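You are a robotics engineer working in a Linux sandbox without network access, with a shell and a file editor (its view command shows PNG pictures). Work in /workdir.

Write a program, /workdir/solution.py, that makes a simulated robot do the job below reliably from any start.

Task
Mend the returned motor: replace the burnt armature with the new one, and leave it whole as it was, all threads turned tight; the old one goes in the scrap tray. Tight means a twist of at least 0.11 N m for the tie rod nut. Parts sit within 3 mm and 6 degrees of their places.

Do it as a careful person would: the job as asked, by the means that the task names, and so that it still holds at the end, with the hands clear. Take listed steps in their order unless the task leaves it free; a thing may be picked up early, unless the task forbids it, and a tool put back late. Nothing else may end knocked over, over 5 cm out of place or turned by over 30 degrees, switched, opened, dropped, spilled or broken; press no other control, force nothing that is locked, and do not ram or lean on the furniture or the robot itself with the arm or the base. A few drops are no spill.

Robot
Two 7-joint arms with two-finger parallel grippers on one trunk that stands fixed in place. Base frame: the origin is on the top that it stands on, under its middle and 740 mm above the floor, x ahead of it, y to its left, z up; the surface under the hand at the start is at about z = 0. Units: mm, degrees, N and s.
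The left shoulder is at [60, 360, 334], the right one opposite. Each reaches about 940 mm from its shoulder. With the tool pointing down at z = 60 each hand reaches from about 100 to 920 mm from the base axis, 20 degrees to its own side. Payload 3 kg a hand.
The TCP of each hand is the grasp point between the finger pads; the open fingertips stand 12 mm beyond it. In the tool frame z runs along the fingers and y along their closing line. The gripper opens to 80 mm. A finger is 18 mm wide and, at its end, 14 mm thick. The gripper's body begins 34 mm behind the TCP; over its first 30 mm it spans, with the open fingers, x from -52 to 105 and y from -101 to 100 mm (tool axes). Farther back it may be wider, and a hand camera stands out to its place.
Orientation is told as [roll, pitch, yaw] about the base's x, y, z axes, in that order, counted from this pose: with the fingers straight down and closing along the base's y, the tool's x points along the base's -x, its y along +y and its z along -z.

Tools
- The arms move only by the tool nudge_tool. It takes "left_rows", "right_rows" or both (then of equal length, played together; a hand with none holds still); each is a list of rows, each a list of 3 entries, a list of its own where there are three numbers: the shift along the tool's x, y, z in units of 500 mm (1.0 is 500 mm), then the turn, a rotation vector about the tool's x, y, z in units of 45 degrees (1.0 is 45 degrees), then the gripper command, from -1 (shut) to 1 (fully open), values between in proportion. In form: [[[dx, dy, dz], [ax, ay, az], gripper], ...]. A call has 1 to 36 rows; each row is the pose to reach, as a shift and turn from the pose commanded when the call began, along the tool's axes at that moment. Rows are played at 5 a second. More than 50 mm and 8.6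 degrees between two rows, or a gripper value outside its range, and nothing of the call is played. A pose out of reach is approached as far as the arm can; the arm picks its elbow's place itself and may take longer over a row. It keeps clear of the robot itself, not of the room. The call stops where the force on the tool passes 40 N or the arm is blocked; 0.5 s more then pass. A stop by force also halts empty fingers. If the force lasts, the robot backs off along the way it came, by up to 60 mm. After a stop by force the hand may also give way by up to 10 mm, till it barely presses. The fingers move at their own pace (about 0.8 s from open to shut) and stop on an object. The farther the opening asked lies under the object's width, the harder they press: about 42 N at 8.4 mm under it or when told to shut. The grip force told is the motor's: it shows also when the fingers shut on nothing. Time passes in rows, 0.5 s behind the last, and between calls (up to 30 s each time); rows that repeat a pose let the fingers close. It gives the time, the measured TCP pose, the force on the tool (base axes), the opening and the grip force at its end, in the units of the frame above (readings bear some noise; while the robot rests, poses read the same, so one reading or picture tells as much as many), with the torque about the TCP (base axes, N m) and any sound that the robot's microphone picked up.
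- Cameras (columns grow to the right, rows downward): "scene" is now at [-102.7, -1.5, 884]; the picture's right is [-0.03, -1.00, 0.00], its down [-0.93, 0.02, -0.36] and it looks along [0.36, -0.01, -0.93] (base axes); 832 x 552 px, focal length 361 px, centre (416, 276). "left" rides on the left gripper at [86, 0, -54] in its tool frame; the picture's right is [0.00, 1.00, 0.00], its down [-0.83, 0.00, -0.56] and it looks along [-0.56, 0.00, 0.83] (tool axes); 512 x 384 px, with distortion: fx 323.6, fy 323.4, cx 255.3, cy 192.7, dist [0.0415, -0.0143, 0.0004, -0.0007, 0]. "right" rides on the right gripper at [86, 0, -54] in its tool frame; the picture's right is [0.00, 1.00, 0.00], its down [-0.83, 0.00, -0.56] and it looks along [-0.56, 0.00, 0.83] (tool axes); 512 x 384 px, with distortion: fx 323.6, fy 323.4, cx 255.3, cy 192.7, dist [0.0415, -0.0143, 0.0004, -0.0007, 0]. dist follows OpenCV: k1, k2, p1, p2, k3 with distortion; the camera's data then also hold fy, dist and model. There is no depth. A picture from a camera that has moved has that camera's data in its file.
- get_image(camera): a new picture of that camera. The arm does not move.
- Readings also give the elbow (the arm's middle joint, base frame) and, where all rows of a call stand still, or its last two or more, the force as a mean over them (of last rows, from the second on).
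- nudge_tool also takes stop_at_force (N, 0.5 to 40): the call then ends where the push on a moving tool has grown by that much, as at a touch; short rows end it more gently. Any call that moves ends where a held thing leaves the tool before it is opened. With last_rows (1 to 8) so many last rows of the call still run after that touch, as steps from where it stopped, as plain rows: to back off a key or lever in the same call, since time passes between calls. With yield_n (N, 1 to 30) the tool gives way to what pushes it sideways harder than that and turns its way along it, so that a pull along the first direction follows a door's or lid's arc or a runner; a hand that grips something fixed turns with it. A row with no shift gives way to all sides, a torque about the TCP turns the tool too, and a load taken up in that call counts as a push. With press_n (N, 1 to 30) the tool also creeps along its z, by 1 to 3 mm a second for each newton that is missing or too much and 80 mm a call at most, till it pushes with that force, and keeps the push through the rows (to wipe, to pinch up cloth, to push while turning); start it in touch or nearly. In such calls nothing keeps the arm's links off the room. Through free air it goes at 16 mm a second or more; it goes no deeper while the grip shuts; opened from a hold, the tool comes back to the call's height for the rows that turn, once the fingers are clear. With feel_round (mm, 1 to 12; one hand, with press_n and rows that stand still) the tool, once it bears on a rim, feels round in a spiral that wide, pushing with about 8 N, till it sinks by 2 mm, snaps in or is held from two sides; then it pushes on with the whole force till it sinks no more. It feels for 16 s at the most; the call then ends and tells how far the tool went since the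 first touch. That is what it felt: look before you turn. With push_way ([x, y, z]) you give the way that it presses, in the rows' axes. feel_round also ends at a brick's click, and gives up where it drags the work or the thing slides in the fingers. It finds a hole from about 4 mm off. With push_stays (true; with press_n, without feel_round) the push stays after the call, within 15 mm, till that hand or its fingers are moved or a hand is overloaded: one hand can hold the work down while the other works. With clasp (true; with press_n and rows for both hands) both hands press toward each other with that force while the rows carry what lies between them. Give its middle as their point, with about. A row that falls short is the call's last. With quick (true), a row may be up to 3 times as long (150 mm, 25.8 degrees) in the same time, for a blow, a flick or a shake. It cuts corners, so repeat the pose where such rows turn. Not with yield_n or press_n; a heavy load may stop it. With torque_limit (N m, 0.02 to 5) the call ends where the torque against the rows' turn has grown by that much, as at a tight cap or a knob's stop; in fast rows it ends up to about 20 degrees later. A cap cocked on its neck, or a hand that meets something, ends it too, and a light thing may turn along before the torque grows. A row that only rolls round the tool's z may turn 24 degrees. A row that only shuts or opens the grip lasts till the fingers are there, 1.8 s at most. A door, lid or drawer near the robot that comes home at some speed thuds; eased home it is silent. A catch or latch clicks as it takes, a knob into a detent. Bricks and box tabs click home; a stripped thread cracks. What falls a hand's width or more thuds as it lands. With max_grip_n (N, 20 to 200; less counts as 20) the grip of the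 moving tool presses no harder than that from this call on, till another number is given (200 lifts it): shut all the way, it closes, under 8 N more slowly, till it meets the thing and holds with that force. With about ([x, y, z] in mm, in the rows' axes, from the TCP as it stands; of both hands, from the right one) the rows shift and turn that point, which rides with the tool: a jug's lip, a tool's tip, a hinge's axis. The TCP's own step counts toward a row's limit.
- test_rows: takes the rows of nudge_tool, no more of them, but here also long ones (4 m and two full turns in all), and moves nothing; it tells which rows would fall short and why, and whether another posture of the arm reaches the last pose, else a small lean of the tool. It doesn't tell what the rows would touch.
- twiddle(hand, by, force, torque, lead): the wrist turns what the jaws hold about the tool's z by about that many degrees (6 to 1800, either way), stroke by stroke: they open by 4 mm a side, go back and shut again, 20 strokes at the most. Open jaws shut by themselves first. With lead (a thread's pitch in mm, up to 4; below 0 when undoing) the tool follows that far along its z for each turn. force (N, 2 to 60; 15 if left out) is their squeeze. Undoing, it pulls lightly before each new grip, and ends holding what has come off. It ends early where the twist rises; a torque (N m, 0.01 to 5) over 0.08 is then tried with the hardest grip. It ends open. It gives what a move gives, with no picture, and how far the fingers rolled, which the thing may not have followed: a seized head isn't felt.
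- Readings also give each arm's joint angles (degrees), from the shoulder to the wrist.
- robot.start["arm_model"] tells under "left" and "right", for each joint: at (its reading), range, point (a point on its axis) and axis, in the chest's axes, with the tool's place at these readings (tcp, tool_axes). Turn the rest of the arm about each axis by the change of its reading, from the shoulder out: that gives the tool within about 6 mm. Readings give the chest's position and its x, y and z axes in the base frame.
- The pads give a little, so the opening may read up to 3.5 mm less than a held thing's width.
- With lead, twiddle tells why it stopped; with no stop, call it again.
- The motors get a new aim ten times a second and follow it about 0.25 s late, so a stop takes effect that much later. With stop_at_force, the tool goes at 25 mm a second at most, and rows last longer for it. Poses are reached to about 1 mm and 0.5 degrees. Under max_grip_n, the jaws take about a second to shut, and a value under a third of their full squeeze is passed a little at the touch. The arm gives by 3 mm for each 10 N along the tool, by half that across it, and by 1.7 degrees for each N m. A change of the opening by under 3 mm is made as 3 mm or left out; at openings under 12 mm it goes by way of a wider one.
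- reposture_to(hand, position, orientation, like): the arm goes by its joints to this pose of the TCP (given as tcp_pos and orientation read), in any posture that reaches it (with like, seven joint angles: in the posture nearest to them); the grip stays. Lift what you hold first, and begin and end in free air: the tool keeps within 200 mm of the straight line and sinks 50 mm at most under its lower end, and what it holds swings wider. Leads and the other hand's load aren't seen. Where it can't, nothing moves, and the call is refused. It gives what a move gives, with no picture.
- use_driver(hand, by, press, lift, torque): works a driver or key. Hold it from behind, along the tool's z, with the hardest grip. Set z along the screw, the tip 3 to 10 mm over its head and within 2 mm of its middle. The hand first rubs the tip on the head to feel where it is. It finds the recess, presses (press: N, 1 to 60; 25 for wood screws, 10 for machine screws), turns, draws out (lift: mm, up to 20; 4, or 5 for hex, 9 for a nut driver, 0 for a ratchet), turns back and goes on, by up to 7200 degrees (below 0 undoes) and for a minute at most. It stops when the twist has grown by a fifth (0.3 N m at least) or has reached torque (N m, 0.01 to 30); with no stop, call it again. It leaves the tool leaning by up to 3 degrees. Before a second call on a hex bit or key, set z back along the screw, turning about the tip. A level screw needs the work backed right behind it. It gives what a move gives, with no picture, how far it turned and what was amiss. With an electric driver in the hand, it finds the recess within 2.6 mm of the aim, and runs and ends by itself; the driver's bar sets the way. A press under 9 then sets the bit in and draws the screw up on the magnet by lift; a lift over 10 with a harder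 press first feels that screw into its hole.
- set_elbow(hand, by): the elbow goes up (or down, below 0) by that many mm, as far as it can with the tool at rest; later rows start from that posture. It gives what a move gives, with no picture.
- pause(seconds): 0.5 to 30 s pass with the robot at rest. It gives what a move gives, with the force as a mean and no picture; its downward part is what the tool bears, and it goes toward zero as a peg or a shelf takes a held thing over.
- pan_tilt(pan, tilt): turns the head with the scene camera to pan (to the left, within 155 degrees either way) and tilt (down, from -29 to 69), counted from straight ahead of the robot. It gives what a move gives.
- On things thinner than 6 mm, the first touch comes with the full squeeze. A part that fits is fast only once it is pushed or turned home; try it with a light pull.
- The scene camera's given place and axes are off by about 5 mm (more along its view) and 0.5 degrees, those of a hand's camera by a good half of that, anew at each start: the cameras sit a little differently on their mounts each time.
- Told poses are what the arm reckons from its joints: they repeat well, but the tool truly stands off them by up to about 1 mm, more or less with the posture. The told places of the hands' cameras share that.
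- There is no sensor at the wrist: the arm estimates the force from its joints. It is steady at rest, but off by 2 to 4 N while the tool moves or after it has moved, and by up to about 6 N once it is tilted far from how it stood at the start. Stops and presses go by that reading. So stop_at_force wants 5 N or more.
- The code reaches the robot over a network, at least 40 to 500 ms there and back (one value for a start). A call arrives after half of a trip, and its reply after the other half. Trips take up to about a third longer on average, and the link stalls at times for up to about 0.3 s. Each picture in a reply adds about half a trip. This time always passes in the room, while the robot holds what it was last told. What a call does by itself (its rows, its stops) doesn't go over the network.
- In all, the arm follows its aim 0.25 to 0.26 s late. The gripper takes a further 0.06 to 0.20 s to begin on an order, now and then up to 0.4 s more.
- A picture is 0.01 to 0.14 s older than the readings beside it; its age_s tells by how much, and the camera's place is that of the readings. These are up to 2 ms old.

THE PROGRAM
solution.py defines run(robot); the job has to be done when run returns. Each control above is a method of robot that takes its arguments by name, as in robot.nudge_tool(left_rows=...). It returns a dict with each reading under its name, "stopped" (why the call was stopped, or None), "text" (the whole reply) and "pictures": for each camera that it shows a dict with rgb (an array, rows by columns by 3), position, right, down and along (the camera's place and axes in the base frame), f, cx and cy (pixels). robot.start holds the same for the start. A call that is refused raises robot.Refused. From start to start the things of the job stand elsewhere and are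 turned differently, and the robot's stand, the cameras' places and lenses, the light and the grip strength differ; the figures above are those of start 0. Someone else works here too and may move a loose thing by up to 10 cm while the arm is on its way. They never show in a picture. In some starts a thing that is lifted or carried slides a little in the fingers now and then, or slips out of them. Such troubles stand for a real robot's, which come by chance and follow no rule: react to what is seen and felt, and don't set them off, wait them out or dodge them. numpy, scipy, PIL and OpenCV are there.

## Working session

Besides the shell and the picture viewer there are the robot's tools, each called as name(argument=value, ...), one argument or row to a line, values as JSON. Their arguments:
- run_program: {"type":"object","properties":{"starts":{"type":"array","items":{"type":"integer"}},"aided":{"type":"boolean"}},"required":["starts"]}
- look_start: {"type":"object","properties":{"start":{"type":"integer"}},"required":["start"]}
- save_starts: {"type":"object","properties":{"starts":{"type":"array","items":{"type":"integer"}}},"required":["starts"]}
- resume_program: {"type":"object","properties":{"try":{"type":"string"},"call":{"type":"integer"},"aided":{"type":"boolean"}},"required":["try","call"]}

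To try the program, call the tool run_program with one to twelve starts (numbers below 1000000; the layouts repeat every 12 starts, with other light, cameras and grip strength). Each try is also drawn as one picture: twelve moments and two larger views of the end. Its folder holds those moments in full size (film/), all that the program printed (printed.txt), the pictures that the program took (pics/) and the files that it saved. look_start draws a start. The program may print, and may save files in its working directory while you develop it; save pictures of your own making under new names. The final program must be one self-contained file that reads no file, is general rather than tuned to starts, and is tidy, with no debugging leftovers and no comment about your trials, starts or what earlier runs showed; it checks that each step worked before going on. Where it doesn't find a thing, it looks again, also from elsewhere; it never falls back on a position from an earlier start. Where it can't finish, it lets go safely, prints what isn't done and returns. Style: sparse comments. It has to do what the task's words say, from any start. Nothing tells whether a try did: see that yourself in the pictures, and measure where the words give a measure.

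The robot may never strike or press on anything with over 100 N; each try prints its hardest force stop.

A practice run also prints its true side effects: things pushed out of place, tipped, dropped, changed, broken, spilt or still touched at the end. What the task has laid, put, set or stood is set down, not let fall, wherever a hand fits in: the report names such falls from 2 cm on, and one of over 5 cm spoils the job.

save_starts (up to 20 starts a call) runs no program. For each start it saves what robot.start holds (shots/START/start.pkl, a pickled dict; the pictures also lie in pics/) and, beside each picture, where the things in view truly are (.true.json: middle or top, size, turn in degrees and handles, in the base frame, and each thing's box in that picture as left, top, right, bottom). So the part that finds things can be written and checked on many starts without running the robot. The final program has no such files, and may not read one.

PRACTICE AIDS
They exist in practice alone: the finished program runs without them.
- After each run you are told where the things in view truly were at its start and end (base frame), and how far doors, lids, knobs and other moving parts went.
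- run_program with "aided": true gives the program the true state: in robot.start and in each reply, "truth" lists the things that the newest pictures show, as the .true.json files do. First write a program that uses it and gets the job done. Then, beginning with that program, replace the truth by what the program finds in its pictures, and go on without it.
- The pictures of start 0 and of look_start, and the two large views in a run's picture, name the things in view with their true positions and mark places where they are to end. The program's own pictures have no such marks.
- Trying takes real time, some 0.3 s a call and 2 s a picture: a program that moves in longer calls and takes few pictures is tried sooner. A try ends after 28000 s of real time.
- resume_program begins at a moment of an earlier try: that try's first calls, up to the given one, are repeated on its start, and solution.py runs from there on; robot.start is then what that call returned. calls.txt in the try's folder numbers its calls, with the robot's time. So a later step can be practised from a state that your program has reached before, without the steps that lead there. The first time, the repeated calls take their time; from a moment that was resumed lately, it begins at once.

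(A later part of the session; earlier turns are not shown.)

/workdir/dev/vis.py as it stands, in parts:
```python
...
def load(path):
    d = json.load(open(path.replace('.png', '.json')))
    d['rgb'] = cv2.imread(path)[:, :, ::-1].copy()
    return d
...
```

```bash
cd /workdir && sed -n 1,340p src/4_job.py
```

```text
# hang: from the TCP down to the foot of the held part; feeler: the opening at which the fingertips bear on its top.
# entry, on, seat: heights of its foot in the motor where it meets its guide, is surely on it, and is home.
Part = namedtuple('Part', 'shape width height hang feeler entry on seat')
PARTS = {'armature': Part(ARMATURE, 5, 100.7, 97.7, 0, 48, 27, 14),
         'ring': Part(RING, 44, 12, 14, 30, 122, 88, 76),
         'spacer': Part(SPACER, 12, 8, 14.5, 8, 115, 104, 94),
         'bearing': Part(BEARING, 19, 7, 13.5, 8, 115, 113.5, 102),
         'shield': Part(SHIELD, 45, 27, 22, 24, 115, 95, 88),
         **dict.fromkeys(['first nut', 'second nut'], Part(NUT, 14.5, 14, 15, 0, 122, 120.6, 115))}
OLD = 'old armature'
ARMATURES = 'armature', OLD
SHAPES = {OLD: BURNT, 'tray': TRAY, **{name: part.shape for name, part in PARTS.items()}}
NUTS = {'first nut': -ROD, 'second nut': ROD}
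PITCH, THREAD, STROKE = 0.7, 4.5, 262.0
TIGHT = 0.18
FINGERTIP = 12.1
GROOVE = 5.5  # with this hang the bearing's edge catches in the pads' groove, which holds a hard pull

# Heights on an armature that stands in the motor.
TIP, CORE, SHAFT_TOP = 14.0, 59.0, 114.7

# The right hand holds an armature upright with the middle of its core at HANDOVER.
HANDOVER = np.array([320.0, 100.0, 350.0])
UPRIGHT = frame(-90, 115)
WAY_IN = [np.array([400.0, -80.0, 380.0]), HANDOVER - 30 * UPRIGHT[:, 2] - [0, 60, 0], HANDOVER - 30 * UPRIGHT[:, 2]]
SIDE = Grasp(CORE_RADIUS * UP - 2 * frame(180, 25)[:, 2], 30, 46, 180, 25)
ASLANT = SIDE._replace(site=SIDE.site + 3.5 * UP, pitch=37)

# Where a part is tried when it doesn't go on, in the tool frame; it can slide in the fingers only along x.
HOPS = [np.zeros(3)] + [0.9 * along(angle) for angle in (0, 180, 60, 240, 120, 300)]
HOPS += [sign * offset * along(0) for offset in (2, 3.5, 5, 6.5, 8) for sign in (1, -1)]


def at_handover(height):
    """The place at the handover of what stands at this height in the motor."""
    return HANDOVER + (height - CORE) * UP


def usual_grasp(name):
    part = PARTS[name]
    return Grasp(part.hang * UP, part.width, part.width + 16)


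class Job:
    def __init__(self, robot):
        self.rig, self.bench = Rig(robot), Bench()
        self.left, self.right, self.things = self.rig.left, self.rig.right, self.bench.things
        self.loose = {'armature'}
        self.fallen, self.looked_for, self.doubted = set(), set(), []
        self.seats, self.fell_at = {}, HANDOVER

    # Sharing the bench

    def is_sideways(self):
        return self.right.aim_axes[2, 2] > -0.7

    def is_at_handover(self, arm):
        return apart(arm.aim, HANDOVER) < 12 and arm.aim[2] > HANDOVER[2] - 10

    def swing_right(self, angle):
        arm = self.right
        angle -= direction(arm.aim - arm.base) - direction(arm.gate - arm.base)
        if abs(angle) > 3:
            arm.swing(angle)

    def withdraw(self):
        """Takes the right hand back from the handover to its gate."""
        arm = self.right
        if self.is_sideways() and arm.aim[1] > arm.gate[1] + 5:
            for place in WAY_IN[::-1] + [arm.gate]:
                if place[1] < arm.aim[1] - 1:
                    arm.move(place, UPRIGHT, 8 if place is WAY_IN[-1] else 15)

    def present(self):
        """Brings the right hand in sideways to the handover, under the left one."""
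        left, right = self.left, self.right
        if self.is_at_handover(right):
            return
        self.withdraw()
        if not self.is_sideways():
            if apart(right.aim, right.rest) > 50:
                self.bench.travel(right, right.gate, frame(-90))
            right.reposture(right.gate, -90)
            right.move(right.gate, UPRIGHT)
        if not left.load:
            self.bench.travel(left, at_handover(180), frame(180 if right.load == 'armature' else -90))
        self.swing_right(0)
        for place in WAY_IN:
            right.move(place, UPRIGHT, 10 if place is WAY_IN[-1] else 15)
        if right.feel(HANDOVER - 2 * UPRIGHT[:, 2]):
            raise Mishap('the right hand met something at the handover')

    def engage(self, arm):
        """Gets the other hand out of this one's way."""
        left, right = self.left, self.right
        if self.is_sideways():
            if right.load and self.is_at_handover(left):
                left.rise(at_handover(180)[2], 8)
            self.withdraw()
            if right.load and arm is left:
                self.swing_right(-70)
                return arm
            if arm is right:
                self.bench.retire(left)
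            self.swing_right(0)
            right.move(right.gate, frame(-90))
        self.bench.retire(right if arm is left else left)
        return arm

    def hand_for(self, place):
        left, right = (arm.ease(level(place, 15), -arm.twist(place, 0), DOWN_AXES) for arm in (self.left, self.right))
        return self.engage(self.left if left > min(right, 20) or self.right.load else self.right)

    # Looking

    def overview(self, pan):
        self.rig.call('pan_tilt', pan=pan, tilt=62)
        return View(self.rig.call('get_image', camera='scene')['pictures']['scene'])

    def survey(self):
        self.things.clear()
        for arm in (self.right, self.left):
            arm.move([min(arm.aim[0], 470), arm.aim[1], max(arm.aim[2], 320)], step=25)
            self.bench.retire(arm)
        middle, needed = np.array([250.0, 0.0, 0.0]), {'motor', 'tray', 'armature', 'leaflet'}
        for pan in (0, 20, -20):
            scene = self.overview(pan)
            leaflet = scene.match(LEAFLET, middle + [120, -100, 0], np.arange(-30, 31, 3.0), 280, 4, 8)
            sights = {'motor': scene.search(MOTOR, middle, 300), 'tray': scene.search(TRAY, middle, 420),
                      'armature': scene.search(ARMATURE, middle, 420),
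                      'leaflet': scene.refine(LEAFLET, leaflet.place, leaflet.yaw, 20),
                      'left bin': scene.match(BIN, middle + [290, 480, 0], [0.0], 220, 4, 8),
                      'right bin': scene.match(BIN, middle - [-290, 580, 0], [0.0], 220, 4, 8)}
            self.things.update({name: fit for name, fit in sights.items()
                                if fit.score > 0.27 and name not in self.things})
            if needed <= set(self.things):
                break
        if 'motor' not in self.things:
            raise Mishap('the motor is not in sight')

        rough = self.things['motor']
        self.bench.travel(self.left, level(rough.place, 300), frame(-90))
        view = self.left.look()
        stand = view.search(STAND, rough.place, 300)
        motor = self.calibrate(view.search(MOTOR, rough.place, 40))
        for name, fit in self.things.items():
            self.things[name] = fit._replace(place=fit.place + motor.place - rough.place)
        self.things['motor'] = motor._replace(yaw=wrap(motor.yaw + 90, 180) - 90)
        if stand.score > 0.5:
            self.things['stand'] = stand
        for name in sorted({'tray', 'armature'} - set(self.things)):
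            self.find(name, self.sightings(self.left, name, middle))

    def views(self, arm, place, top):
        """Two pictures with the hand half a turn apart, so that errors of the camera's mount cancel.

        Where the hand has no room to turn, there is only one.
        """
        z, middle, count = self.bench.spin_height(place, top + 56), -arm.twist(place, 0), 0
        if z is not None:
            pitch = max(0.0, 27 - np.degrees(np.arctan2(86, z + 54 - top)))
            for twist in (90, -90) if arm.wrist > 0 else (-90, 90):
                if self.bench.try_travel(arm, level(place, z), frame(middle + twist, pitch)):
                    count += 1
                    yield arm.look()
        if not count:
            yield self.bench.look_at(arm, level(place, top), 170)

    def calibrate(self, motor):
        """Finds how the left camera truly sits on its hand, from the motor's known size and height."""
        arm = self.left
        arm.camera_shift = np.zeros(3)
        views = [(view.picture, arm.axes) for view in self.views(arm, motor.place, 129)]
        lifts = np.arange(-10.5, 11, 1.5)
        scores = sum(np.array([view.refine(MOTOR, motor.place + lift * UP, motor.yaw, 14).score for lift in lifts])
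                     for view in (View(picture, rows=CLEAR_ROWS) for picture, _ in views))
        arm.camera_shift[2] = np.interp(summit(scores), np.arange(len(lifts)), lifts)
        for _ in range(2):
            fits = [View(picture, axes @ arm.camera_shift, CLEAR_ROWS).locate(MOTOR, motor, 14) for picture, axes in views]
            motor = mean_fit(fits, MOTOR)
            arm.camera_shift += views[0][1].T @ (motor.place - fits[0].place)
        if motor.score < 0.4 or len(views) < 2:
            raise Mishap('the motor is not where it seemed to be')
        return motor

    def measure(self, arm, shape, guess, reach=8.0, perched=False):
        """The exact place of a thing near a guess, if it is there; a perched thing's height is measured too."""
        views, fits = [], []
        for view in self.views(arm, guess.place, guess.place[2] + height_of(shape)):
            views.append(view)
            fits.append(view.locate(shape, fits[0] if fits else guess, 30 if perched and fits else reach))
            if fits[-1].score < shape.least:
                return None
        if perched and len(fits) == 2:
            raised = triangulate(views, fits, shape)
            if raised[0].place[2] > 3.5:
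                fits = raised
        return mean_fit(fits, shape) if apart(fits[0].place, fits[-1].place) < reach else None

    def sightings(self, arm, name, last, everywhere=True):
        """Looks for a loose thing from two sides of its last place, then all over the bench."""
        others = [np.array([x, y, 0.0]) for x in (170, 370) for y in (-350, -120, 120, 350)] * everywhere
        for count, place in enumerate([level(last, 0)] * 2 + sorted(others, key=lambda other: apart(other, last))):
            view = self.bench.look_at(self.engage(arm), place, 330, arm.yaw if count == 1 else None)
            fit = view.search(SHAPES[name], place, 160, lambda places: self.bench.vacant(places, name))
            if fit.score > SEEN:
                yield fit

    def find(self, name, guesses=None):
        """Measures where a loose thing lies and tells which hand is over it."""
        if guesses is None:
            guesses = chain([self.things[name]], self.sightings(self.left, name, self.things[name].place))
        for guess in guesses:
            arm = self.hand_for(guess.place)
            fit = self.measure(arm, SHAPES[name], guess, 14, name in self.fallen and arm is self.left)
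            if fit:
                self.things[name] = fit
                return arm
        raise Unseen(f'the {name} is not in sight')

    def confirm(self, arm, name):
        """A last look before the hand goes down, unless a doubt of this place has already proved wrong."""
        fit = self.things[name]
        check = arm.look().refine(SHAPES[name], fit.place, fit.yaw, 12)
        if check.score < SEEN or apart(check.place, fit.place) > 8:
            if all(apart(fit.place, place) > 5 for place in self.doubted):
                self.doubted.append(fit.place)
                raise Mishap(f'the {name} seems to have moved')

    def posture(self, arm, name):
        """How a small part lies under the hand that has just measured it."""
        if name not in self.fallen or SHAPES[name] not in (NUT, SPACER):
            return 'upright'
        view, fit = arm.look(), self.things[name]
        discords = {'upright': view.discord(SHAPES[name], fit), 'lying': 1.1}
        if name in NUTS:
            discords['upturned'] = view.discord(UPTURNED_NUT, fit)
        return min(discords, key=discords.get)

    # Handling things on the bench

    def take(self, arm, name, grasp, slack=2.5):
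        place, axes = grasp.pose(*self.things[name][1:])
        arm.jaws(grasp.opening)
        self.bench.travel(arm, place + 45 * UP, axes)
        self.confirm(arm, name)
        if arm.feel(place) and arm.place[2] > place[2] + 3:
            self.fallen.add(name)
            raise Mishap(f'the hand met something beside the {name}')
        arm.close_on(grasp.width, slack + 1, slack)
        if name in ARMATURES:
            grasp = grasp._replace(yaw=180 * round(grasp.yaw / 180))
        arm.hold(name, self.things.pop(name), grasp)
        self.loose.remove(name)
        arm.rise(place[2] + 40, 8)

    def set_down(self, arm, spot, grasp):
        name, (place, axes) = arm.load, grasp.pose(spot.place, spot.yaw)
        self.bench.travel(arm, place + 35 * UP, axes)
        arm.feel(level(place, max(place[2] - 2, FINGERTIP + 1)))
        if arm.place[2] > place[2] + 5 + 0.55 * grasp.width:
            self.things[f'obstacle {len(self.things)}'] = spot
            raise Mishap(f'something lies in the way of the {name}')
        self.things[name] = spot
        self.loose.add(name)
        arm.release(arm.gap + 16)
        arm.rise(place[2] + 45, 10)

    def spot_for(self, name, uses):
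        """A free place at which each (arm, grasp) of uses can handle the thing; the first puts it there."""
        arm, grasp = uses[0]
        self.bench.enter(arm)
        keep_clear = None
        if name != 'armature' and 'armature' in self.things:
            place, axes = SIDE.pose(*self.things['armature'][1:])
            keep_clear = place + hand_points(SIDE.opening) @ axes.T
        tried = []
        for spot in self.bench.free_spots(name, uses, keep_clear):
            if all(apart(spot.place, other.place) + abs(wrap(spot.yaw - other.yaw)) / 4 > 40 for other in tried):
                if self.bench.reaches(arm, *grasp.pose(spot.place, spot.yaw)):
                    return spot
                tried.append(spot)
        raise Mishap(f'there is no room for the {name}')

    def park(self, arm, next_use=None):
        """Sets the held thing down where it can be taken again."""
        name, grasp = arm.load, arm.grasp
        if name in ARMATURES:
            next_use = self.right, self.core_grasp(name)
        uses = [(self.engage(arm), grasp._replace(cost=0)), next_use or (self.left, usual_grasp(name))]
        self.set_down(arm, self.spot_for(name, uses), grasp)

    def tip_over(self, arm, name, yaws):
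        part = PARTS[name]
        grasp = self.bench.best_grasp(arm, [tipping_grasp(part, yaw, 45) for yaw in yaws], name)
        self.take(arm, name, grasp, 6)
        arm.grasp = tipping_grasp(part, 0, -25)
        self.park(arm, (arm, tipping_grasp(part, 0, 45)))

    def fetch(self, name):
        """Takes a part off the bench with the left hand, after standing it up or moving it if need be."""
        before = None
        for _ in range(9):
            arm = self.find(name)
            posture = self.posture(arm, name)
            if posture != 'upright':
                known = {('upturned', 'lying'): [0], ('lying', 'lying'): [90, 270]}
                self.tip_over(arm, name, known.get((before, posture), range(0, 360, 30)))
            else:
                grasp = self.bench.best_grasp(arm, round_grasps(PARTS[name]), name)
                handy = arm is self.left and grasp.cost == 0 and self.things[name].place[2] == 0
                self.take(arm, name, grasp)
                if handy:
                    return
                self.park(arm)
            before = posture
        raise Mishap(f'the {name} does not stay upright')

    def core_grasp(self, name):
        """With the ring still on it, the old armature lies aslant."""
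        return ASLANT if name == OLD and 'bearing' not in self.loose else SIDE

    def is_ready(self, name):
        fit = self.things[name]
        return fit.place[2] < 8 and self.bench.merit(self.right, self.core_grasp(name), fit.place, fit.yaw, [name]) >= 6

    def lay_ready(self, name):
        """Sees to it that the right hand can take an armature by its core."""
        arm = self.find(name)
        if not self.is_ready(name):
            self.take(arm, name, self.bench.best_grasp(arm, armature_grasps(), name))
            self.park(arm)
            self.find(name)

    def take_by_core(self, name):
        self.lay_ready(name)
        self.take(self.engage(self.right), name, self.core_grasp(name))
```

```bash
cd /workdir && sed -n 341,700p src/4_job.py
```

```text
    def plan_bench(self):
        if not self.is_ready('armature'):
            self.lay_ready('armature')
        for name in ('ring', 'shield'):
            self.things[name] = self.spot_for(name, [(self.engage(self.left), usual_grasp(name))])

    # Work at the motor

    def site(self, name):
        motor = self.things['motor']
        return motor.place + NUTS.get(name, 0) * along(motor.yaw)

    def measure_site(self, name):
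        """The housing sits loose in its nest, so it is measured anew by its tie rods."""
        motor = self.things['motor']
        if name in NUTS:
            tip = self.measure(self.engage(self.left), ROD_TIP, Fit(0, self.site(name), 0))
            fit = tip and motor._replace(place=motor.place + tip.place - self.site(name))
        else:
            fit = self.measure(self.engage(self.left), RODS, motor)
        if not fit:
            raise Mishap('the tie rods are not in sight')
        self.things['motor'] = fit

    def touch(self, place, yaw, opening, lowest, force=7.0):
        """Lowers the left fingertips from a place, tells the height at which they stopped, and comes back."""
        arm = self.left
        self.bench.travel(arm, place, frame(yaw))
        arm.jaws(opening)
        arm.feel(level(place, lowest + FINGERTIP), force, 1.5)
        height = arm.place[2] - FINGERTIP
        arm.rise(max(place[2], arm.aim[2] + 10), 10)
        return height

    def probe(self, name, force=7.0):
        """Presses on a part in the motor and tells the height of its foot."""
        part, site = PARTS[name], self.site(name)
        self.engage(self.left)
        foot = self.touch(level(site, 175 if name == 'shield' else 160), self.things['motor'].yaw, part.feeler,
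                          part.seat + part.height - 3 - 0.4 * force, force) - part.height
        if foot < part.seat - 3:
            self.rig.missing = self.rig.missing or {name: site}
            raise Mishap(f'the {name} is not on the motor')
        return foot

    def probe_held(self, yaw):
        """How far the armature at the handover has slid up in the right hand."""
        top = at_handover(SHAFT_TOP)
        return self.touch(at_handover(160), yaw, 0, top[2] - 14, 6) - top[2]

    def grip_at(self, place, yaw, opening):
        arm = self.left
        arm.jaws(opening)
        self.bench.travel(arm, place + 35 * UP, frame(yaw))
        if arm.feel(place):
            raise Mishap('the fingers met something on their way down')
        return arm

    def reach_nut(self, name, foot, twist):
        arm, site = self.left, self.site(name)
        arm.jaws(24)
        self.bench.travel(arm, level(site, 160), frame(twist - arm.twist(site, 0)))
        if arm.feel(level(site, foot + PARTS[name].hang)):
            raise Mishap(f'the fingers did not pass the {name}')

    def turn_nut(self, name, foot, goal):
        """Runs a nut along its thread from one height to another, stroke by stroke."""
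        arm, angle = self.left, (foot - goal) / PITCH * 360
        count = int(abs(angle) / STROKE) + 1
        self.reach_nut(name, foot, angle / count / 2)
        for _ in range(count):
            arm.close_on(PARTS[name].width)
            met = arm.roll(angle / count, PITCH, **({'torque_limit': 0.2} if angle > 0 else {}))
            arm.jaws(24)
            if met:
                break
            arm.roll(-angle / count)

    def unscrew(self, name, foot):
        arm = self.left
        self.turn_nut(name, foot, max(self.seats.setdefault(name, foot) + THREAD, foot + 0.1))
        if not any('come off' in arm.twiddle(by=-720, lead=-PITCH, force=40, torque=0.4)[0] for _ in range(4)):
            raise Mishap(f'the {name} does not come off')

    def take_off(self, name):
        """Takes a part off the motor and sets it down on the bench."""
        arm, part = self.left, PARTS[name]
        if name in self.loose:
            return
        foot, yaw = self.probe(name), self.things['motor'].yaw
        if name in NUTS:
            self.unscrew(name, foot)
            foot = arm.place[2] - part.hang
        else:
            self.grip_at(level(self.site(name), foot + part.hang), yaw, part.width + 14).close_on(part.width)
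        arm.hold(name, Fit(1, level(arm.place, foot), yaw), usual_grasp(name))
        arm.rise(134 + part.hang, 4)
        self.park(arm)

    def hand_over_old(self):
        """The bearing sits tight on the shaft, so armature, spacer and ring come out with it."""
        left, right, part, motor = self.left, self.right, PARTS['bearing'], self.things['motor']
        if OLD in self.loose:
            return
        if not left.load:
            foot = self.probe('bearing')
            self.grip_at(level(motor.place, foot + GROOVE), motor.yaw, part.width + 14).close_on(part.width)
            left.hold(OLD, motor._replace(place=level(motor.place, foot - part.seat + TIP)))
        if not self.is_at_handover(left):
            left.rise(170, 4)
            left.rise(237, 10)
            self.bench.travel(left, at_handover(part.seat + GROOVE), frame(-90))
        right.jaws(52)
        self.present()
        right.close_on(30)
        right.hold(OLD, Fit(1, at_handover(TIP), 0), SIDE)
        left.hold('bearing', Fit(1, at_handover(part.seat), -90), usual_grasp('bearing'))

    def strip(self, name, foot):
        """Draws a part off the old armature, which the right hand holds."""
        arm, part = self.left, PARTS[name]
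        if name in self.loose:
            return
        if OLD in self.loose:
            self.take_by_core(OLD)
        if self.right.load != OLD:
            raise Mishap('the right hand has lost the old armature')
        if not arm.load:
            self.present()
            foot += self.probe_held(-90)
            self.grip_at(at_handover(foot + (GROOVE if name == 'bearing' else part.hang)), -90, 1.8 * part.width + 4)
            self.rig.missing[name] = self.rig.missing.get(name, self.fell_at)
            arm.close_on(part.width, over=32 if name == 'ring' else 2.5)
            del self.rig.missing[name]
            arm.hold(name, Fit(1, at_handover(foot), -90), usual_grasp(name))
        if name == 'bearing':
            arm.move(arm.aim + 35.5 * UP, step=1, free=False)
        elif arm.feel(at_handover(SHAFT_TOP + part.hang + 12)):
            arm.release(1.8 * part.width + 4)
            raise Mishap(f'the {name} sticks on the shaft')
        self.park(arm)

    def lay_in_tray(self, arm):
        tray = next(self.sightings(arm, 'tray', self.things['tray'].place), None)
        if not tray:
            raise Unseen('the tray is not in sight')
        self.things['tray'], arm.hang = tray, 40
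        held = SIDE._replace(site=19 * UP, pitch=14) if arm.grasp.pitch >= SIDE.pitch else arm.grasp
        lay = [held._replace(site=turn(half + skew) @ held.site + [x, 0, 4], yaw=held.yaw + half + skew,
                             cost=(abs(skew) + abs(x)) / 10)
               for half in (0, 180) for skew in range(-40, 41, 20) for x in (-18, 0, 18)]
        grasp = self.bench.best_grasp(arm, lay, 'tray')
        place, axes = grasp.pose(tray.place, tray.yaw)
        self.bench.travel(arm, place + 130 * UP, axes)
        self.confirm(arm, 'tray')
        self.set_down(arm, tray, grasp)

    def is_scrapped(self, arm):
        tray = self.things['tray']
        return any((abs((fit.place - tray.place) @ turn(tray.yaw))[:2] < [65, 42]).all()
                   for fit in self.sightings(arm, OLD, tray.place, False))

    def scrap_old(self):
        arm = self.right if self.right.load else self.left
        if OLD in self.loose:
            if self.is_scrapped(arm):
                return
            arm = self.find(OLD)
            self.take(arm, OLD, self.bench.best_grasp(arm, armature_grasps(), OLD))
        if arm.load != OLD:
            raise Mishap('the old armature is lost')
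        try:
            self.lay_in_tray(arm)
        except Cramped:
            self.park(arm)
            raise
        if not self.is_scrapped(arm):
            raise Mishap('the old armature is not in the tray')

    def hand_over_new(self):
        """The left hand takes the shaft crosswise to the right one's jaws, which leaves it straight both ways."""
        left, right, part = self.left, self.right, PARTS['armature']
        self.take_by_core('armature')
        self.present()
        foot = TIP + self.probe_held(180)
        self.grip_at(at_handover(foot + part.hang), 180, 29).close_on(part.width)
        left.hold('armature', Fit(1, level(left.place, at_handover(foot)[2]), 0))
        right.release(52)

    def lower_onto(self, name):
        """Lowers the held part onto its guide; where it lands on an edge, it tries again close by."""
        arm, part, site = self.engage(self.left), PARTS[name], self.site(name)
        axes = frame(self.things['motor'].yaw + (wrap(arm.skew, 180) if part.shape.period == 180 else 0))
        self.bench.travel(arm, level(site, 140 + arm.hang), axes)
        if name == 'bearing':
            # It sinks by only 2 mm before it binds, so its face is first felt against the shaft's end.
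            arm.move(level(site, SHAFT_TOP + 10 + arm.hang) + 6 * axes[:, 1], step=8)
            if arm.feel(arm.aim - 16 * UP, 6, 1):
                arm.hang = arm.foot[2] = arm.place[2] - SHAFT_TOP
            arm.move(arm.aim + 8 * UP, step=4, free=False)
        elif arm.feel(level(site, part.entry + 3 + arm.hang)):
            arm.hang = arm.foot[2] = arm.place[2] - part.entry
        for hop in HOPS[:None if name == 'armature' else 9]:
            arm.settle(level(site, part.entry + 2) + axes @ hop, axes, arm.foot)
            arm.feel(level(arm.aim, part.seat + arm.hang - 4), 6, 1.5)
            if arm.place[2] - arm.hang < part.on:
                return
            arm.move(level(arm.aim, part.entry + 4 + arm.hang), step=4, free=False)
        self.fallen.add(name)
        raise Mishap(f'the {name} does not go on')

    def fit(self, name):
        arm, part = self.left, PARTS[name]
        if name in self.loose:
            self.measure_site(name)
            if name == 'armature':
                self.hand_over_new()
            else:
                self.fetch(name)
        if arm.load:
            self.lower_onto(name)
            if name == 'bearing':
                arm.feel(level(arm.aim, part.seat + arm.hang - 2), 20, 1)
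            arm.release(part.width + 14)
            arm.rise(160, 10)
        foot = self.probe(name, 30 if name == 'bearing' else 7)
        if name in NUTS:
            foot = self.run_down(name, foot)
        if foot > self.seats.get(name, part.seat) + 1.8:
            if name not in ('armature', 'bearing'):
                self.take_off(name)
                self.fallen.add(name)
            raise Mishap(f'the {name} does not go home')

    def run_down(self, name, foot):
        """Stops just short of the end shield, which one tight nut alone would tilt."""
        for _ in range(4):
            if foot < self.seats[name] + 0.65 or foot > PARTS[name].on:
                break
            self.turn_nut(name, foot, self.seats[name] + 0.4)
            self.left.rise(160, 10)
            foot = self.probe(name)
        return foot

    def tighten(self):
        """Tightens the nuts in turn, a little at a time, until neither gives any more."""
        arm, firm = self.engage(self.left), 0
        for count, name in enumerate(list(NUTS) * 8):
            self.reach_nut(name, self.seats[name], 100)
            stopped, rolled = arm.twiddle(by=130, lead=PITCH, force=40, torque=TIGHT if count < 10 else 0.8 * TIGHT)
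            arm.rise(160, 10)
            if 'twist' in stopped or 'too hard' in stopped:
                firm = firm + 1 if rolled < 40 else 1
            else:
                firm = 0
            if firm == 2:
                return
        raise Mishap('the nuts do not get tight')

    def finish(self):
        fit = self.measure(self.engage(self.left), MOTOR, self.things['motor'])
        self.bench.retire(self.left)
        if not fit:
            raise Mishap('the motor does not look whole')

    # Troubles

    def free_hands(self):
        """Lifts the hands out of whatever they were at, and sets down what they can."""
        for arm in (self.left, self.right):
            if not arm.load and not (arm is self.right and self.is_sideways()):
                opening, height = (58, at_handover(180)[2]) if self.is_at_handover(arm) else (20, 170)
                arm.jaws(max(arm.gap + 6, opening))
                arm.rise(height, 8)
        for arm in (self.left, self.right):
            if arm.load in PARTS and arm.grasp:
                arm.rise(134 + arm.hang, 5)
                self.park(arm)

    def recover(self):
        self.free_hands()
        for name, last in list(self.rig.missing.items()):
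            if name in SHAPES and name not in self.loose:
                first = name not in self.looked_for
                self.looked_for.add(name)
                self.fallen.add(name)
                self.things.pop(name, None)
                try:
                    self.find(name, self.sightings(self.left, name, last, not first))
                except Unseen:
                    continue
                self.loose.add(name)
                self.fell_at = self.things[name].place
            self.looked_for.discard(name)
            del self.rig.missing[name]

    def attempt(self, what, step):
        self.rig.missing, self.looked_for = {}, set()
        for count in range(7):
            try:
                if count:
                    self.recover()
                step()
                return True
            except Mishap as mishap:
                print(f'Trouble in "{what}": {mishap}')
        return False

    def let_go(self, arm):
        if self.engage(arm).load:
            grasp = arm.grasp or Grasp(arm.hang * UP, 30, 46)
            self.set_down(arm, self.spot_for(OLD, [(arm, grasp)]), grasp)
        self.bench.retire(arm)

    def give_up(self):
        for step in [self.free_hands, partial(self.let_go, self.left), partial(self.let_go, self.right)] * 2:
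            try:
                step()
            except Mishap as mishap:
                print(f'Trouble in letting go: {mishap}')

    def steps(self):
        return [('find the things', self.survey), ('lay the new armature ready', self.plan_bench),
                *[(f'take off the {name}', partial(self.take_off, name)) for name in (*NUTS, 'shield')],
                ('take out the old armature', self.hand_over_old),
                *[(f'take off the {name}', partial(self.strip, name, foot))
                  for name, foot in (('bearing', 102), ('spacer', 94), ('ring', 73.5))],
                ('scrap the old armature', self.scrap_old),
                *[(f'fit the {name}', partial(self.fit, name)) for name in PARTS],
                ('tighten the nuts', self.tighten), ('check the motor', self.finish)]


def run(robot):
    job = Job(robot)
    steps = job.steps()
    for count, (what, step) in enumerate(steps):
        if not job.attempt(what, step):
            job.give_up()
            print('Not done:', ', '.join(what for what, _ in steps[count:]))
            return
    print('The motor is mended and the burnt armature is in the scrap tray.')
```

```bash
cd /workdir && cat dev/tail.py dev/build.py dev/off.py dev/b.sh dev/replay.py dev/x_pull.py; ls runs | tail -30
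```

```text
# ---- dev tail ----
import pickle, base64, functools, traceback, time as _time
np.set_printoptions(suppress=True, precision=2, linewidth=250)
LOG = open('log.txt', 'w')
DEPTH = [0]


def log(*a):
    print(' ' * DEPTH[0], *a, file=LOG, flush=True)


def short(v):
    if isinstance(v, Fit):
        return 'Fit(%.2f %s %.1f)' % (v.score, v.place, v.yaw)
    if isinstance(v, Shape):
        return next((k for k, s in globals().items() if s is v), 'shape')
    if isinstance(v, Arm):
        return v.name[0].upper()
    if isinstance(v, Grasp):
        return 'Grasp(%s %s)' % (v.site, np.array(v[1:]))
    if isinstance(v, np.ndarray) and v.shape == (3, 3):
        return 'ypr%s' % Rotation.from_matrix(v @ DOWN_AXES).as_euler('ZXY', degrees=True)[[0, 2, 1]].round(1)
    if isinstance(v, (list, tuple)) and len(v) > 4:
        return '[%d]' % len(v)
    if isinstance(v, (list, tuple)):
        return '(' + ' '.join(map(short, v)) + ')'
    if isinstance(v, (float, np.floating)):
        return '%.2f' % v
    if isinstance(v, (View, Job, Bench)):
        return ''
    return str(v)


def state(a):
    return '| #%d t%.0f p%s %s e%s F%s T%.2f gap %.1f/%.0f j%s' % (CALLS[0], a.rig.readings['time_s'], a.place, short(a.axes), a.place - a.aim, a.reading('wrist_force'), a.reading('torque')[2], a.gap, a.reading('finger_force'), a.reading('joint angles')[[0, 2, 4, 6]].astype(int))


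def spy(cls, names, before=False):
    for n in names.split():
        if not hasattr(cls, n):
            continue
        def make(f, n=n):
            @functools.wraps(f)
            def g(self, *a, **k):
                head = '%s%s(%s)' % (short(self) + '.' if cls is Arm else '', n, ' '.join([short(x) for x in a] + ['%s=%s' % (x, short(y)) for x, y in k.items()]))
                if before:
                    log('>', head)
                    DEPTH[0] += 1
                try:
                    r = f(self, *a, **k)
                except Mishap as m:
                    log('!!', head, m, state(self) if cls is Arm else '')
                    raise
                finally:
                    if before:
                        DEPTH[0] -= 1
                if not before or r is not None:
                    log(head if not before else '< ' + n, '->', short(r), state(self) if cls is Arm else '')
                if n in TRUTH_AFTER:
                    truth()
                return r
            return g
        setattr(cls, n, make(getattr(cls, n)))


CALLS = [0]
LAST = {}
SHOWN = {}
TRUTH_AFTER = {'look'}


def truth():
    for t in LAST.get('truth', []):
        if any(n in t['name'] for n in ('leaflet', 'bin')):
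            continue
        c = t.get('centre') or t.get('top')
        line = '%s %s yaw %s tilt %s' % (t['name'], c, t.get('yaw'), t.get('tilt'))
        if line not in SHOWN:
            SHOWN[line] = 1
            log('      truth', line)


_call = Rig.call


def call(self, control, **arguments):
    CALLS[0] += 1
    r = _call(self, control, **arguments)
    LAST.update(r)
    if control == 'twiddle':
        log('   TWIDDLE', ' / '.join(l for l in r['text'].split('\n') if not l.startswith(('left_', 'right_', 'chest', 'head', 'time', 'truth')))[:500])
    if r.get('stopped'):
        log('   STOP #%d' % CALLS[0], control, r['stopped'][:150])
    odd = {k: v for k, v in r.items() if not k.startswith(('left_', 'right_', 'left j', 'right j', 'chest', 'head', 'time', 'text', 'truth', 'pict', 'stop', 'taken', 'every row'))}
    if odd:
        log('   odd #%d' % CALLS[0], str(odd)[:260])
    return r


Rig.call = call
spy(Arm, 'feel settle close_on release twiddle look reposture hold roll')
spy(View, 'locate search')
spy(Bench, 'best_grasp reaches')
spy(Job, ' '.join(n for n in vars(Job) if not n.startswith('_') and n not in ('steps', 'site', 'views', 'attempt', 'sightings', 'spare_is_ready', 'overview', 'is_sideways', 'is_ready', 'core_grasp', 'is_at_handover', 'engage', 'hand_for', 'swing_right', 'withdraw') and callable(getattr(Job, n))), True)

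_steps, _init, _run = Job.steps, Job.__init__, run
ARM_KEYS = 'aim aim_axes doubt grip load foot skew hang camera_shift held_gap grasp'.split()


def dump(job):
    plain = lambda v: ('Fit', tuple(v)) if isinstance(v, Fit) else v
    return dict(calls=CALLS[0], things={k: tuple(v) for k, v in job.things.items()},
                arms=[{k: (tuple(a.grasp) if k == 'grasp' and a.grasp else getattr(a, k)) for k in ARM_KEYS if hasattr(a, k)} for a in (job.left, job.right)],
                rest={k: plain(v) for k, v in vars(job).items() if k not in ('rig', 'bench', 'left', 'right', 'things')})


def steps(self):
    out, states = [], {}
    for i, (what, step) in enumerate(_steps(self)):
        def go(i=i, what=what, step=step):
            log('==== STEP', i, what, 'after call', CALLS[0], 't', self.rig.readings['time_s'])
            if i not in states:
                states[i] = pickle.dumps(dump(self))
                pickle.dump(states, open('states.pkl', 'wb'))
            return step()
        if FIRST <= i <= FINAL:
            out.append((what, go))
    return out


def init(self, robot):
    _init(self, robot)
    JOB.append(self)
    if STATE:
        s = pickle.loads(base64.b64decode(STATE))
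        CALLS[0] = s['calls']
        self.things.update({k: Fit(*v) for k, v in s['things'].items()})
        for a, d in zip((self.left, self.right), s['arms']):
            vars(a).update(d)
            a.grasp = a.grasp and (SIDE if a.grasp[1:5] == SIDE[1:5] else Grasp(*a.grasp))
        vars(self).update({k: Fit(*v[1]) if isinstance(v, tuple) and v[:1] == ('Fit',) else v for k, v in s['rest'].items()})


JOB = []
Job.steps, Job.__init__ = steps, init


def run(robot):
    try:
        _run(robot)
        log('==== END calls', CALLS[0], 't', LAST.get('time_s'))
    except Exception:
        log('==== CRASH', traceback.format_exc())
        print('CRASH', traceback.format_exc()[-300:])
        for cam in ('left', 'right', 'scene'):
            JOB[0].rig.call('get_image', camera=cam)
            truth()
# usage: build.py [final] | [first=N] [last=N] [from=RUN] [extra=FILE]
import sys, glob, pickle, base64
opt = dict(a.split('=') if '=' in a else (a, 1) for a in sys.argv[1:])
s = ''.join(open(f).read() for f in sorted(glob.glob('/workdir/src/*.py')))
if 'final' not in opt:
    first, state = int(opt.get('first', 0)), ''
    if 'from' in opt:
        run = glob.glob('/workdir/runs/%s*' % opt['from'])[0]
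        raw = pickle.load(open(run + '/states.pkl', 'rb'))[first]
        state = base64.b64encode(raw).decode()
        print('resume', run.split('/')[-1], 'call', pickle.loads(raw)['calls'])
    s += '\n\nFIRST, FINAL, STATE = %d, %d, %r\n' % (first, int(opt.get('last', 99)), state)
    if 'extra' in opt:
        s += open(opt['extra']).read()
    s += open('/workdir/dev/tail.py').read()
compile(s, 'solution.py', 'exec')
open('/workdir/solution.py', 'w').write(s)
print(len(s.split('\n')), 'lines')
import json, glob, numpy as np
exec(''.join(open(f).read() for f in sorted(glob.glob('/workdir/src/*.py'))))
np.set_printoptions(suppress=True, precision=1, linewidth=200)
T = json.load(open('/workdir/dev/things.json'))
class FakeArm(Arm):
    def __init__(self, name, side):
        self.name, self.side = name, side
        self.base = np.array([60.0, 360.0 * side, 0.0])
L, R = FakeArm('left', 1), FakeArm('right', -1)
def layout(k):
    b = Bench()
    b.things.update({n: Fit(1, np.array(p, float), y) for n, (p, y) in T[str(k)].items()})
    b.things['left bin'] = Fit(1, np.array([545., 520, 0]), 0); b.things['right bin'] = Fit(1, np.array([545., -520, 0]), 0)
    return b
#!/bin/bash
# usage: b.sh RUN FROM TO [grep -v extra] [width]
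/workdir/dev/show.sh $1 ${2:-0} ${3:-99} 900 | grep -v "reposture(\[\|\.look()\|truth scrap\|> measure\|> confirm\|\.hold(\|STOP.*touch\|> spot_for\|> present\|free_hands\|> recover\|${4:-XXXX}" | sed 's/ypr\[[^]]*\] e\[[^]]*\]//; s/ j\[.*//; s/<function[^>]*>[^>]*>[^>]*>//; s/<generator[^>]*>//; s/  */ /g; s/\[ /[/g' | cut -c1-${5:-150}
import re, glob, sys
sys.path.insert(0, '/workdir/dev')
from vis import load
from off import *
def cases(pattern):
    """(run, picture file, kind, shape name, guess, result) for each logged locate/search on a hand picture"""
    for run in sorted(glob.glob('/workdir/runs/' + pattern)):
        pics = {c: iter(sorted(glob.glob(run + '/pics/*_%s.png' % n), key=lambda f: int(f.split('/')[-1].split('_')[0]))[1:]) for c, n in (('L', 'left'), ('R', 'right'))}
        cur = None
        for l in open(run + '/log.txt'):
            m = re.search(r'([LR])\.look\(\)', l)
            if m: cur = next(pics[m[1]], None)
            m = re.search(r'(locate|search)\((\w+) .*-> Fit\(([-\d.]+) \[([^\]]*)\] ([-\d.]+)\)', l)
            if m and cur: yield run.split('/')[-1], cur, m[1], m[2], Fit(float(m[3]), np.array(m[4].split(), float), float(m[5]))

def strip(self, name, foot):
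    arm = self.left
    def pull(n=12):
        out = []
        for k in range(n):
            Arm.play(arm, [(arm.aim + 1.5 * UP, arm.aim_axes)] * 2, False)
            out.append('z%.1f/%.1f F%.1f R%.1f/%.1f g%.1f' % (arm.aim[2] - 291, arm.place[2] - 291, arm.reading('wrist_force')[2], self.right.reading('wrist_force')[2], self.right.place[2] - 291, arm.gap))
            if arm.gap < 10: break
        log('PULL', '\n     '.join(out))
        self.rig.call('get_image', camera='right')
    arm.load = None
    pull(16)
    arm.jaws(36)
    arm.move(at_handover(105.5), step=2, free=False)
    arm.grip = -1.0
    self.rig.call('nudge_tool', **arm.rows([(arm.aim, arm.aim_axes)] * 12), max_grip_n=20)
    log(state(arm))
    pull(26)
Job.strip = strip
031_start7
032_start7
033_start7
034_start7
035_start100
035_start101
035_start102
035_start103
035_start104
035_start105
035_start106
035_start107
035_start96
035_start97
035_start98
035_start99
036_start105
037_start105
038_start100
038_start101
038_start102
038_start103
038_start104
038_start105
038_start106
038_start107
038_start96
038_start97
038_start98
038_start99
```

```bash
cd /workdir && diff dev/src_v2/3_bench.py src/3_bench.py | head -60; for r in 038_start96 038_start97 038_start98 038_start99 038_start100 038_start102 038_start104 038_start105 038_start106; do echo == $r; head -c 900 runs/$r/printed.txt; done
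```

```text
32,33c32,36
<     return [Grasp((part.hang + abs(pitch) / 12) * UP, part.width, part.width + 16, yaw, pitch, 0, abs(pitch) / 3)
<             for yaw in range(0, 360, part.shape.period or 30) for pitch in (0, -18, 18, 35)]
---
>     sides = [(yaw, part.width, 0) for yaw in range(0, 180, 30)]
>     if part.shape.period:
>         sides = [(skew, part.width, abs(skew) / 5) for skew in range(-28, 29, 14)] + [(90, 2 * ROD + 12, 9)]
>     return [Grasp((part.hang + abs(pitch) / 12) * UP, width, min(width + 16, 80), yaw + half, pitch, 0, cost + abs(pitch) / 3)
>             for yaw, width, cost in sides for half in (0, 180) for pitch in (0, -18, 18, 35)]
60c63
<                                   box_distance(from_bases - 120, 240 - z, z - 430)])
---
>                                   box_distance(from_bases - 130, 240 - z, z - 430)])
96,99c99,104
<         for i in np.argsort(-merits, kind='stable')[:8]:
<             if merits[i] > -15 and self.reaches(arm, *grasps[i].pose(fit.place, fit.yaw)):
<                 return grasps[i]
<         raise Mishap(f'the hand has no room to take the {name}')
---
>         for _ in range(2):
>             for i in np.argsort(-merits, kind='stable')[:10]:
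>                 if merits[i] > -15 and self.reaches(arm, *grasps[i].pose(fit.place, fit.yaw)):
>                     return grasps[i]
>             self.straighten(arm)
>         raise Cramped(f'the {arm.name} hand has no room at the {name}')
164,166c169,172
<         if poses:
<             arm.play(poses)
<         return bool(poses)
---
>         try:
>             return bool(poses) and not arm.play(poses)
>         except Shortfall:
>             return False
== 038_start96
Trouble in "fit the armature": the armature seems to have moved
Trouble in "fit the armature": the right hand finds no way to its aim
Trouble in "fit the armature": the right hand finds no way to its aim
Trouble in "fit the armature": the right hand finds no way to its aim
Trouble in "fit the armature": the right hand finds no way to its aim
Trouble in "fit the armature": the right hand finds no way to its aim
Trouble in "fit the armature": the right hand finds no way to its aim
Not done: fit the armature, fit the ring, fit the spacer, fit the bearing, fit the shield, fit the first nut, fit the second nut, tighten the nuts, check the motor
== 038_start97
Trouble in "take off the second nut": the left hand finds no way to its aim
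Trouble in "take off the second nut": the left hand finds no way to its aim
Trouble in "take off the second nut": the left hand finds no way to its aim
Trouble in "take off the second nut": the left hand finds no way to its aim
Trouble in "take off the second nut": the left hand finds no way to its aim
Trouble in "take off the second nut": the left hand finds no way to its aim
Trouble in "take off the second nut": the left hand finds no way to its aim
Not done: take off the second nut, take off the shield, take out the old armature, take off the bearing, take off the spacer, take off the ring, scrap the old armature, fit the armature, fit the ring, fit the spacer, fit the bearing, fit the shield, fit the first nut, fit the second nut, tighten the nuts, check the motor
== 038_start98
Trouble in "find the things": the motor is not where it seemed to be
Trouble in "find the things": the motor is not where it seemed to be
Trouble in "find the things": the motor is not where it seemed to be
Trouble in "find the things": the motor is not where it seemed to be
Trouble in "find the things": the motor is not where it seemed to be
Trouble in "find the things": the motor is not where it seemed to be
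Trouble in "find the things": the motor is not where it seemed to be
Not done: find the things, lay the new armature ready, take off the first nut, take off the second nut, take off the shield, take out the old armature, take off the bearing, take off the spacer, take off the ring, scrap the old armature, fit the armature, fit the ring, fit the spacer, fit the bearing, fit the shield, fit the first nut, fit the second nut, tighten the nuts, check the motor
== 038_start99
Trouble in "find the things": the motor is not where it seemed to be
Trouble in "find the things": the motor is not where it seemed to be
Trouble in "find the things": the motor is not where it seemed to be
Trouble in "find the things": the motor is not where it seemed to be
Trouble in "find the things": the motor is not where it seemed to be
Trouble in "find the things": the motor is not where it seemed to be
Trouble in "find the things": the motor is not where it seemed to be
Not done: find the things, lay the new armature ready, take off the first nut, take off the second nut, take off the shield, take out the old armature, take off the bearing, take off the spacer, take off the ring, scrap the old armature, fit the armature, fit the ring, fit the spacer, fit the bearing, fit the shield, fit the first nut, fit the second nut, tighten the nuts, check the motor
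== 038_start100
Trouble in "find the things": the motor is not where it seemed to be
Trouble in "find the things": the motor is not where it seemed to be
Trouble in "find the things": the motor is not where it seemed to be
Trouble in "find the things": the motor is not where it seemed to be
Trouble in "find the things": the motor is not where it seemed to be
Trouble in "find the things": the motor is not where it seemed to be
Trouble in "find the things": the motor is not where it seemed to be
Not done: find the things, lay the new armature ready, take off the first nut, take off the second nut, take off the shield, take out the old armature, take off the bearing, take off the spacer, take off the ring, scrap the old armature, fit the armature, fit the ring, fit the spacer, fit the bearing, fit the shield, fit the first nut, fit the second nut, tighten the nuts, check the motor
== 038_start102
Trouble in "find the things": the motor is not where it seemed to be
Trouble in "find the things": the motor is not where it seemed to be
Trouble in "find the things": the motor is not where it seemed to be
Trouble in "find the things": the motor is not where it seemed to be
Trouble in "find the things": the motor is not where it seemed to be
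Trouble in "find the things": the motor is not where it seemed to be
Trouble in "find the things": the motor is not where it seemed to be
Not done: find the things, lay the new armature ready, take off the first nut, take off the second nut, take off the shield, take out the old armature, take off the bearing, take off the spacer, take off the ring, scrap the old armature, fit the armature, fit the ring, fit the spacer, fit the bearing, fit the shield, fit the first nut, fit the second nut, tighten the nuts, check the motor
== 038_start104
Trouble in "find the things": the motor is not where it seemed to be
Trouble in "find the things": the motor is not where it seemed to be
Trouble in "find the things": the motor is not where it seemed to be
Trouble in "find the things": the motor is not where it seemed to be
Trouble in "find the things": the motor is not where it seemed to be
Trouble in "find the things": the motor is not where it seemed to be
Trouble in "find the things": the motor is not where it seemed to be
Not done: find the things, lay the new armature ready, take off the first nut, take off the second nut, take off the shield, take out the old armature, take off the bearing, take off the spacer, take off the ring, scrap the old armature, fit the armature, fit the ring, fit the spacer, fit the bearing, fit the shield, fit the first nut, fit the second nut, tighten the nuts, check the motor
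== 038_start105
Trouble in "find the things": the motor is not where it seemed to be
Trouble in "take off the second nut": the left hand finds no way to its aim
Trouble in "take off the second nut": the left hand finds no way to its aim
Trouble in "take off the second nut": the left hand finds no way to its aim
Trouble in "take off the second nut": the left hand finds no way to its aim
Trouble in "take off the second nut": the left hand finds no way to its aim
Trouble in "take off the second nut": the left hand finds no way to its aim
Trouble in "take off the second nut": the left hand finds no way to its aim
Not done: take off the second nut, take off the shield, take out the old armature, take off the bearing, take off the spacer, take off the ring, scrap the old armature, fit the armature, fit the ring, fit the spacer, fit the bearing, fit the shield, fit the first nut, fit the second nut, tighten th== 038_start106
Trouble in "lay the new armature ready": the armature seems to have moved
Trouble in "lay the new armature ready": the left hand closed to 35 mm on a thing of 30 mm
Trouble in "lay the new armature ready": the left hand closed to 35 mm on a thing of 30 mm
Trouble in "lay the new armature ready": the left hand closed to 35 mm on a thing of 30 mm
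Trouble in "lay the new armature ready": the left hand closed to 35 mm on a thing of 30 mm
Trouble in "lay the new armature ready": the left hand closed to 35 mm on a thing of 30 mm
Trouble in "lay the new armature ready": the left hand closed to 35 mm on a thing of 30 mm
Not done: lay the new armature ready, take off the first nut, take off the second nut, take off the shield, take out the old armature, take off the bearing, take off the spacer, take off the ring, scrap the old armature, fit the armature, fit the ring, fit the spacer, fit the bea
```

```bash
cd /workdir && cat dev/things.json | python -c "
import json,sys
T=json.load(sys.stdin)
for k,v in T.items(): print(k, {n:([round(x) for x in p[:2]],round(y)) for n,(p,y) in v.items()})"; cat dev/show.sh; cat dev/kin.py
```

```text
0 {'motor': ([210, 0], -90), 'stand': ([267, -200], 89), 'armature': ([129, -200], 70), 'tray': ([304, 300], -63), 'leaflet': ([304, -92], 1)}
1 {'motor': ([210, -150], -90), 'stand': ([270, -363], 89), 'armature': ([314, -252], 314), 'tray': ([251, 192], -104), 'leaflet': ([408, -196], 4)}
2 {'motor': ([210, -150], -90), 'stand': ([271, -355], 90), 'armature': ([329, -259], 310), 'tray': ([204, 197], -124), 'leaflet': ([405, -89], -1)}
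3 {'motor': ([210, -150], -90), 'stand': ([273, -362], 90), 'armature': ([322, -346], 70), 'tray': ([216, 120], -80), 'leaflet': ([397, -198], 2)}
4 {'motor': ([210, -150], -90), 'stand': ([267, -363], 90), 'armature': ([96, -147], 106), 'tray': ([246, 179], -76), 'leaflet': ([368, -245], 16)}
5 {'motor': ([210, -150], -90), 'stand': ([268, -363], 90), 'armature': ([343, -307], 228), 'tray': ([158, 88], -89), 'leaflet': ([414, -72], -3)}
6 {'motor': ([210, -150], -90), 'stand': ([270, -363], 90), 'armature': ([271, -268], 317), 'tray': ([181, 173], -105), 'leaflet': ([395, -38], 4)}
7 {'motor': ([210, 50], -90), 'stand': ([270, -159], 90), 'armature': ([231, -40], 18), 'tray': ([321, 361], -87), 'leaflet': ([363, -24], 12)}
8 {'motor': ([210, -150], -90), 'stand': ([274, -356], 90), 'armature': ([278, -45], 118), 'tray': ([254, 181], -68), 'leaflet': ([377, -290], 12)}
9 {'motor': ([210, -150], -90), 'stand': ([272, -363], 90), 'armature': ([243, -272], 84), 'tray': ([177, 139], -106), 'leaflet': ([377, -94], 9)}
10 {'motor': ([210, -150], -90), 'stand': ([269, -364], 89), 'armature': ([100, -166], 255), 'tray': ([203, 109], -98), 'leaflet': ([351, -243], -6)}
11 {'motor': ([210, -50], -90), 'stand': ([266, -257], 90), 'armature': ([304, -140], 190), 'tray': ([135, 157], -77), 'leaflet': ([426, 30], 1)}
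#!/bin/bash
# usage: show.sh RUNPREFIX [FROMSTEP] [TOSTEP] [width]
f=$(ls -d /workdir/runs/$1* | head -1)/log.txt
awk -v a=${2:-0} -v b=${3:-99} '/==== STEP/{s=$3} s>=a && s<=b' $f | grep -v "odd #\|fall short\|reaches(\|^  File\|^    [a-z_]*[ (]\?.*\^\^\|~~" | sed 's/ -> None//; s/the force on the tool changed by as much.*/touch/' | cut -c1-${4:-190}
import numpy as np, pickle
from scipy.spatial.transform import Rotation as Rot
class Kin:
    def __init__(s, start, side):
        m = start['arm_model'][side]; c = np.array(start['chest position'])
        s.at = np.radians(m['at']); s.lim = np.radians(m['range'])
        s.pt = np.array(m['point']) + c; s.ax = np.array(m['axis']); s.ax /= np.linalg.norm(s.ax, axis=1)[:, None]
        s.tcp = np.array(m['tcp']) + c; s.R = np.array(m['tool_axes']).T
    def fk(s, q):
        R, t = np.eye(3), np.zeros(3); P, A = [], []
        for i in range(7):
            P.append(R @ s.pt[i] + t); A.append(R @ s.ax[i])
            x, y, z = s.ax[i]; K = np.array([[0, -z, y], [z, 0, -x], [-y, x, 0]]); d = q[i] - s.at[i]
            Q = np.eye(3) + np.sin(d) * K + (1 - np.cos(d)) * K @ K
            t = t + R @ (s.pt[i] - Q @ s.pt[i]); R = R @ Q
        return R @ s.tcp + t, R @ s.R, np.array(P), np.array(A)
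    def ik(s, p, R, q, it=60):
        q = np.array(q, float); mid = s.lim.mean(1); half = (s.lim[:, 1] - s.lim[:, 0]) / 2
        for k in range(it):
            x, S, P, A = s.fk(q)
            e = np.r_[(p - x) / 300, Rot.from_matrix(R @ S.T).as_rotvec()]
            J = np.vstack([np.cross(A, x - P).T / 300, A.T])
            Ji = J.T @ np.linalg.inv(J @ J.T + 1e-3 * np.eye(6))
            u = (q - mid) / half
            d = Ji @ e + (np.eye(7) - Ji @ J) @ (-0.15 * u ** 5 - 0.02 * u) * (k < it - 10)
            d *= min(1, 0.3 / (np.abs(d).max() + 1e-9))
            q = np.clip(q + d, s.lim[:, 0], s.lim[:, 1])
        return q, np.linalg.norm(e) * 300
    def margin(s, q): return np.degrees(np.minimum(q - s.lim[:, 0], s.lim[:, 1] - q))
```

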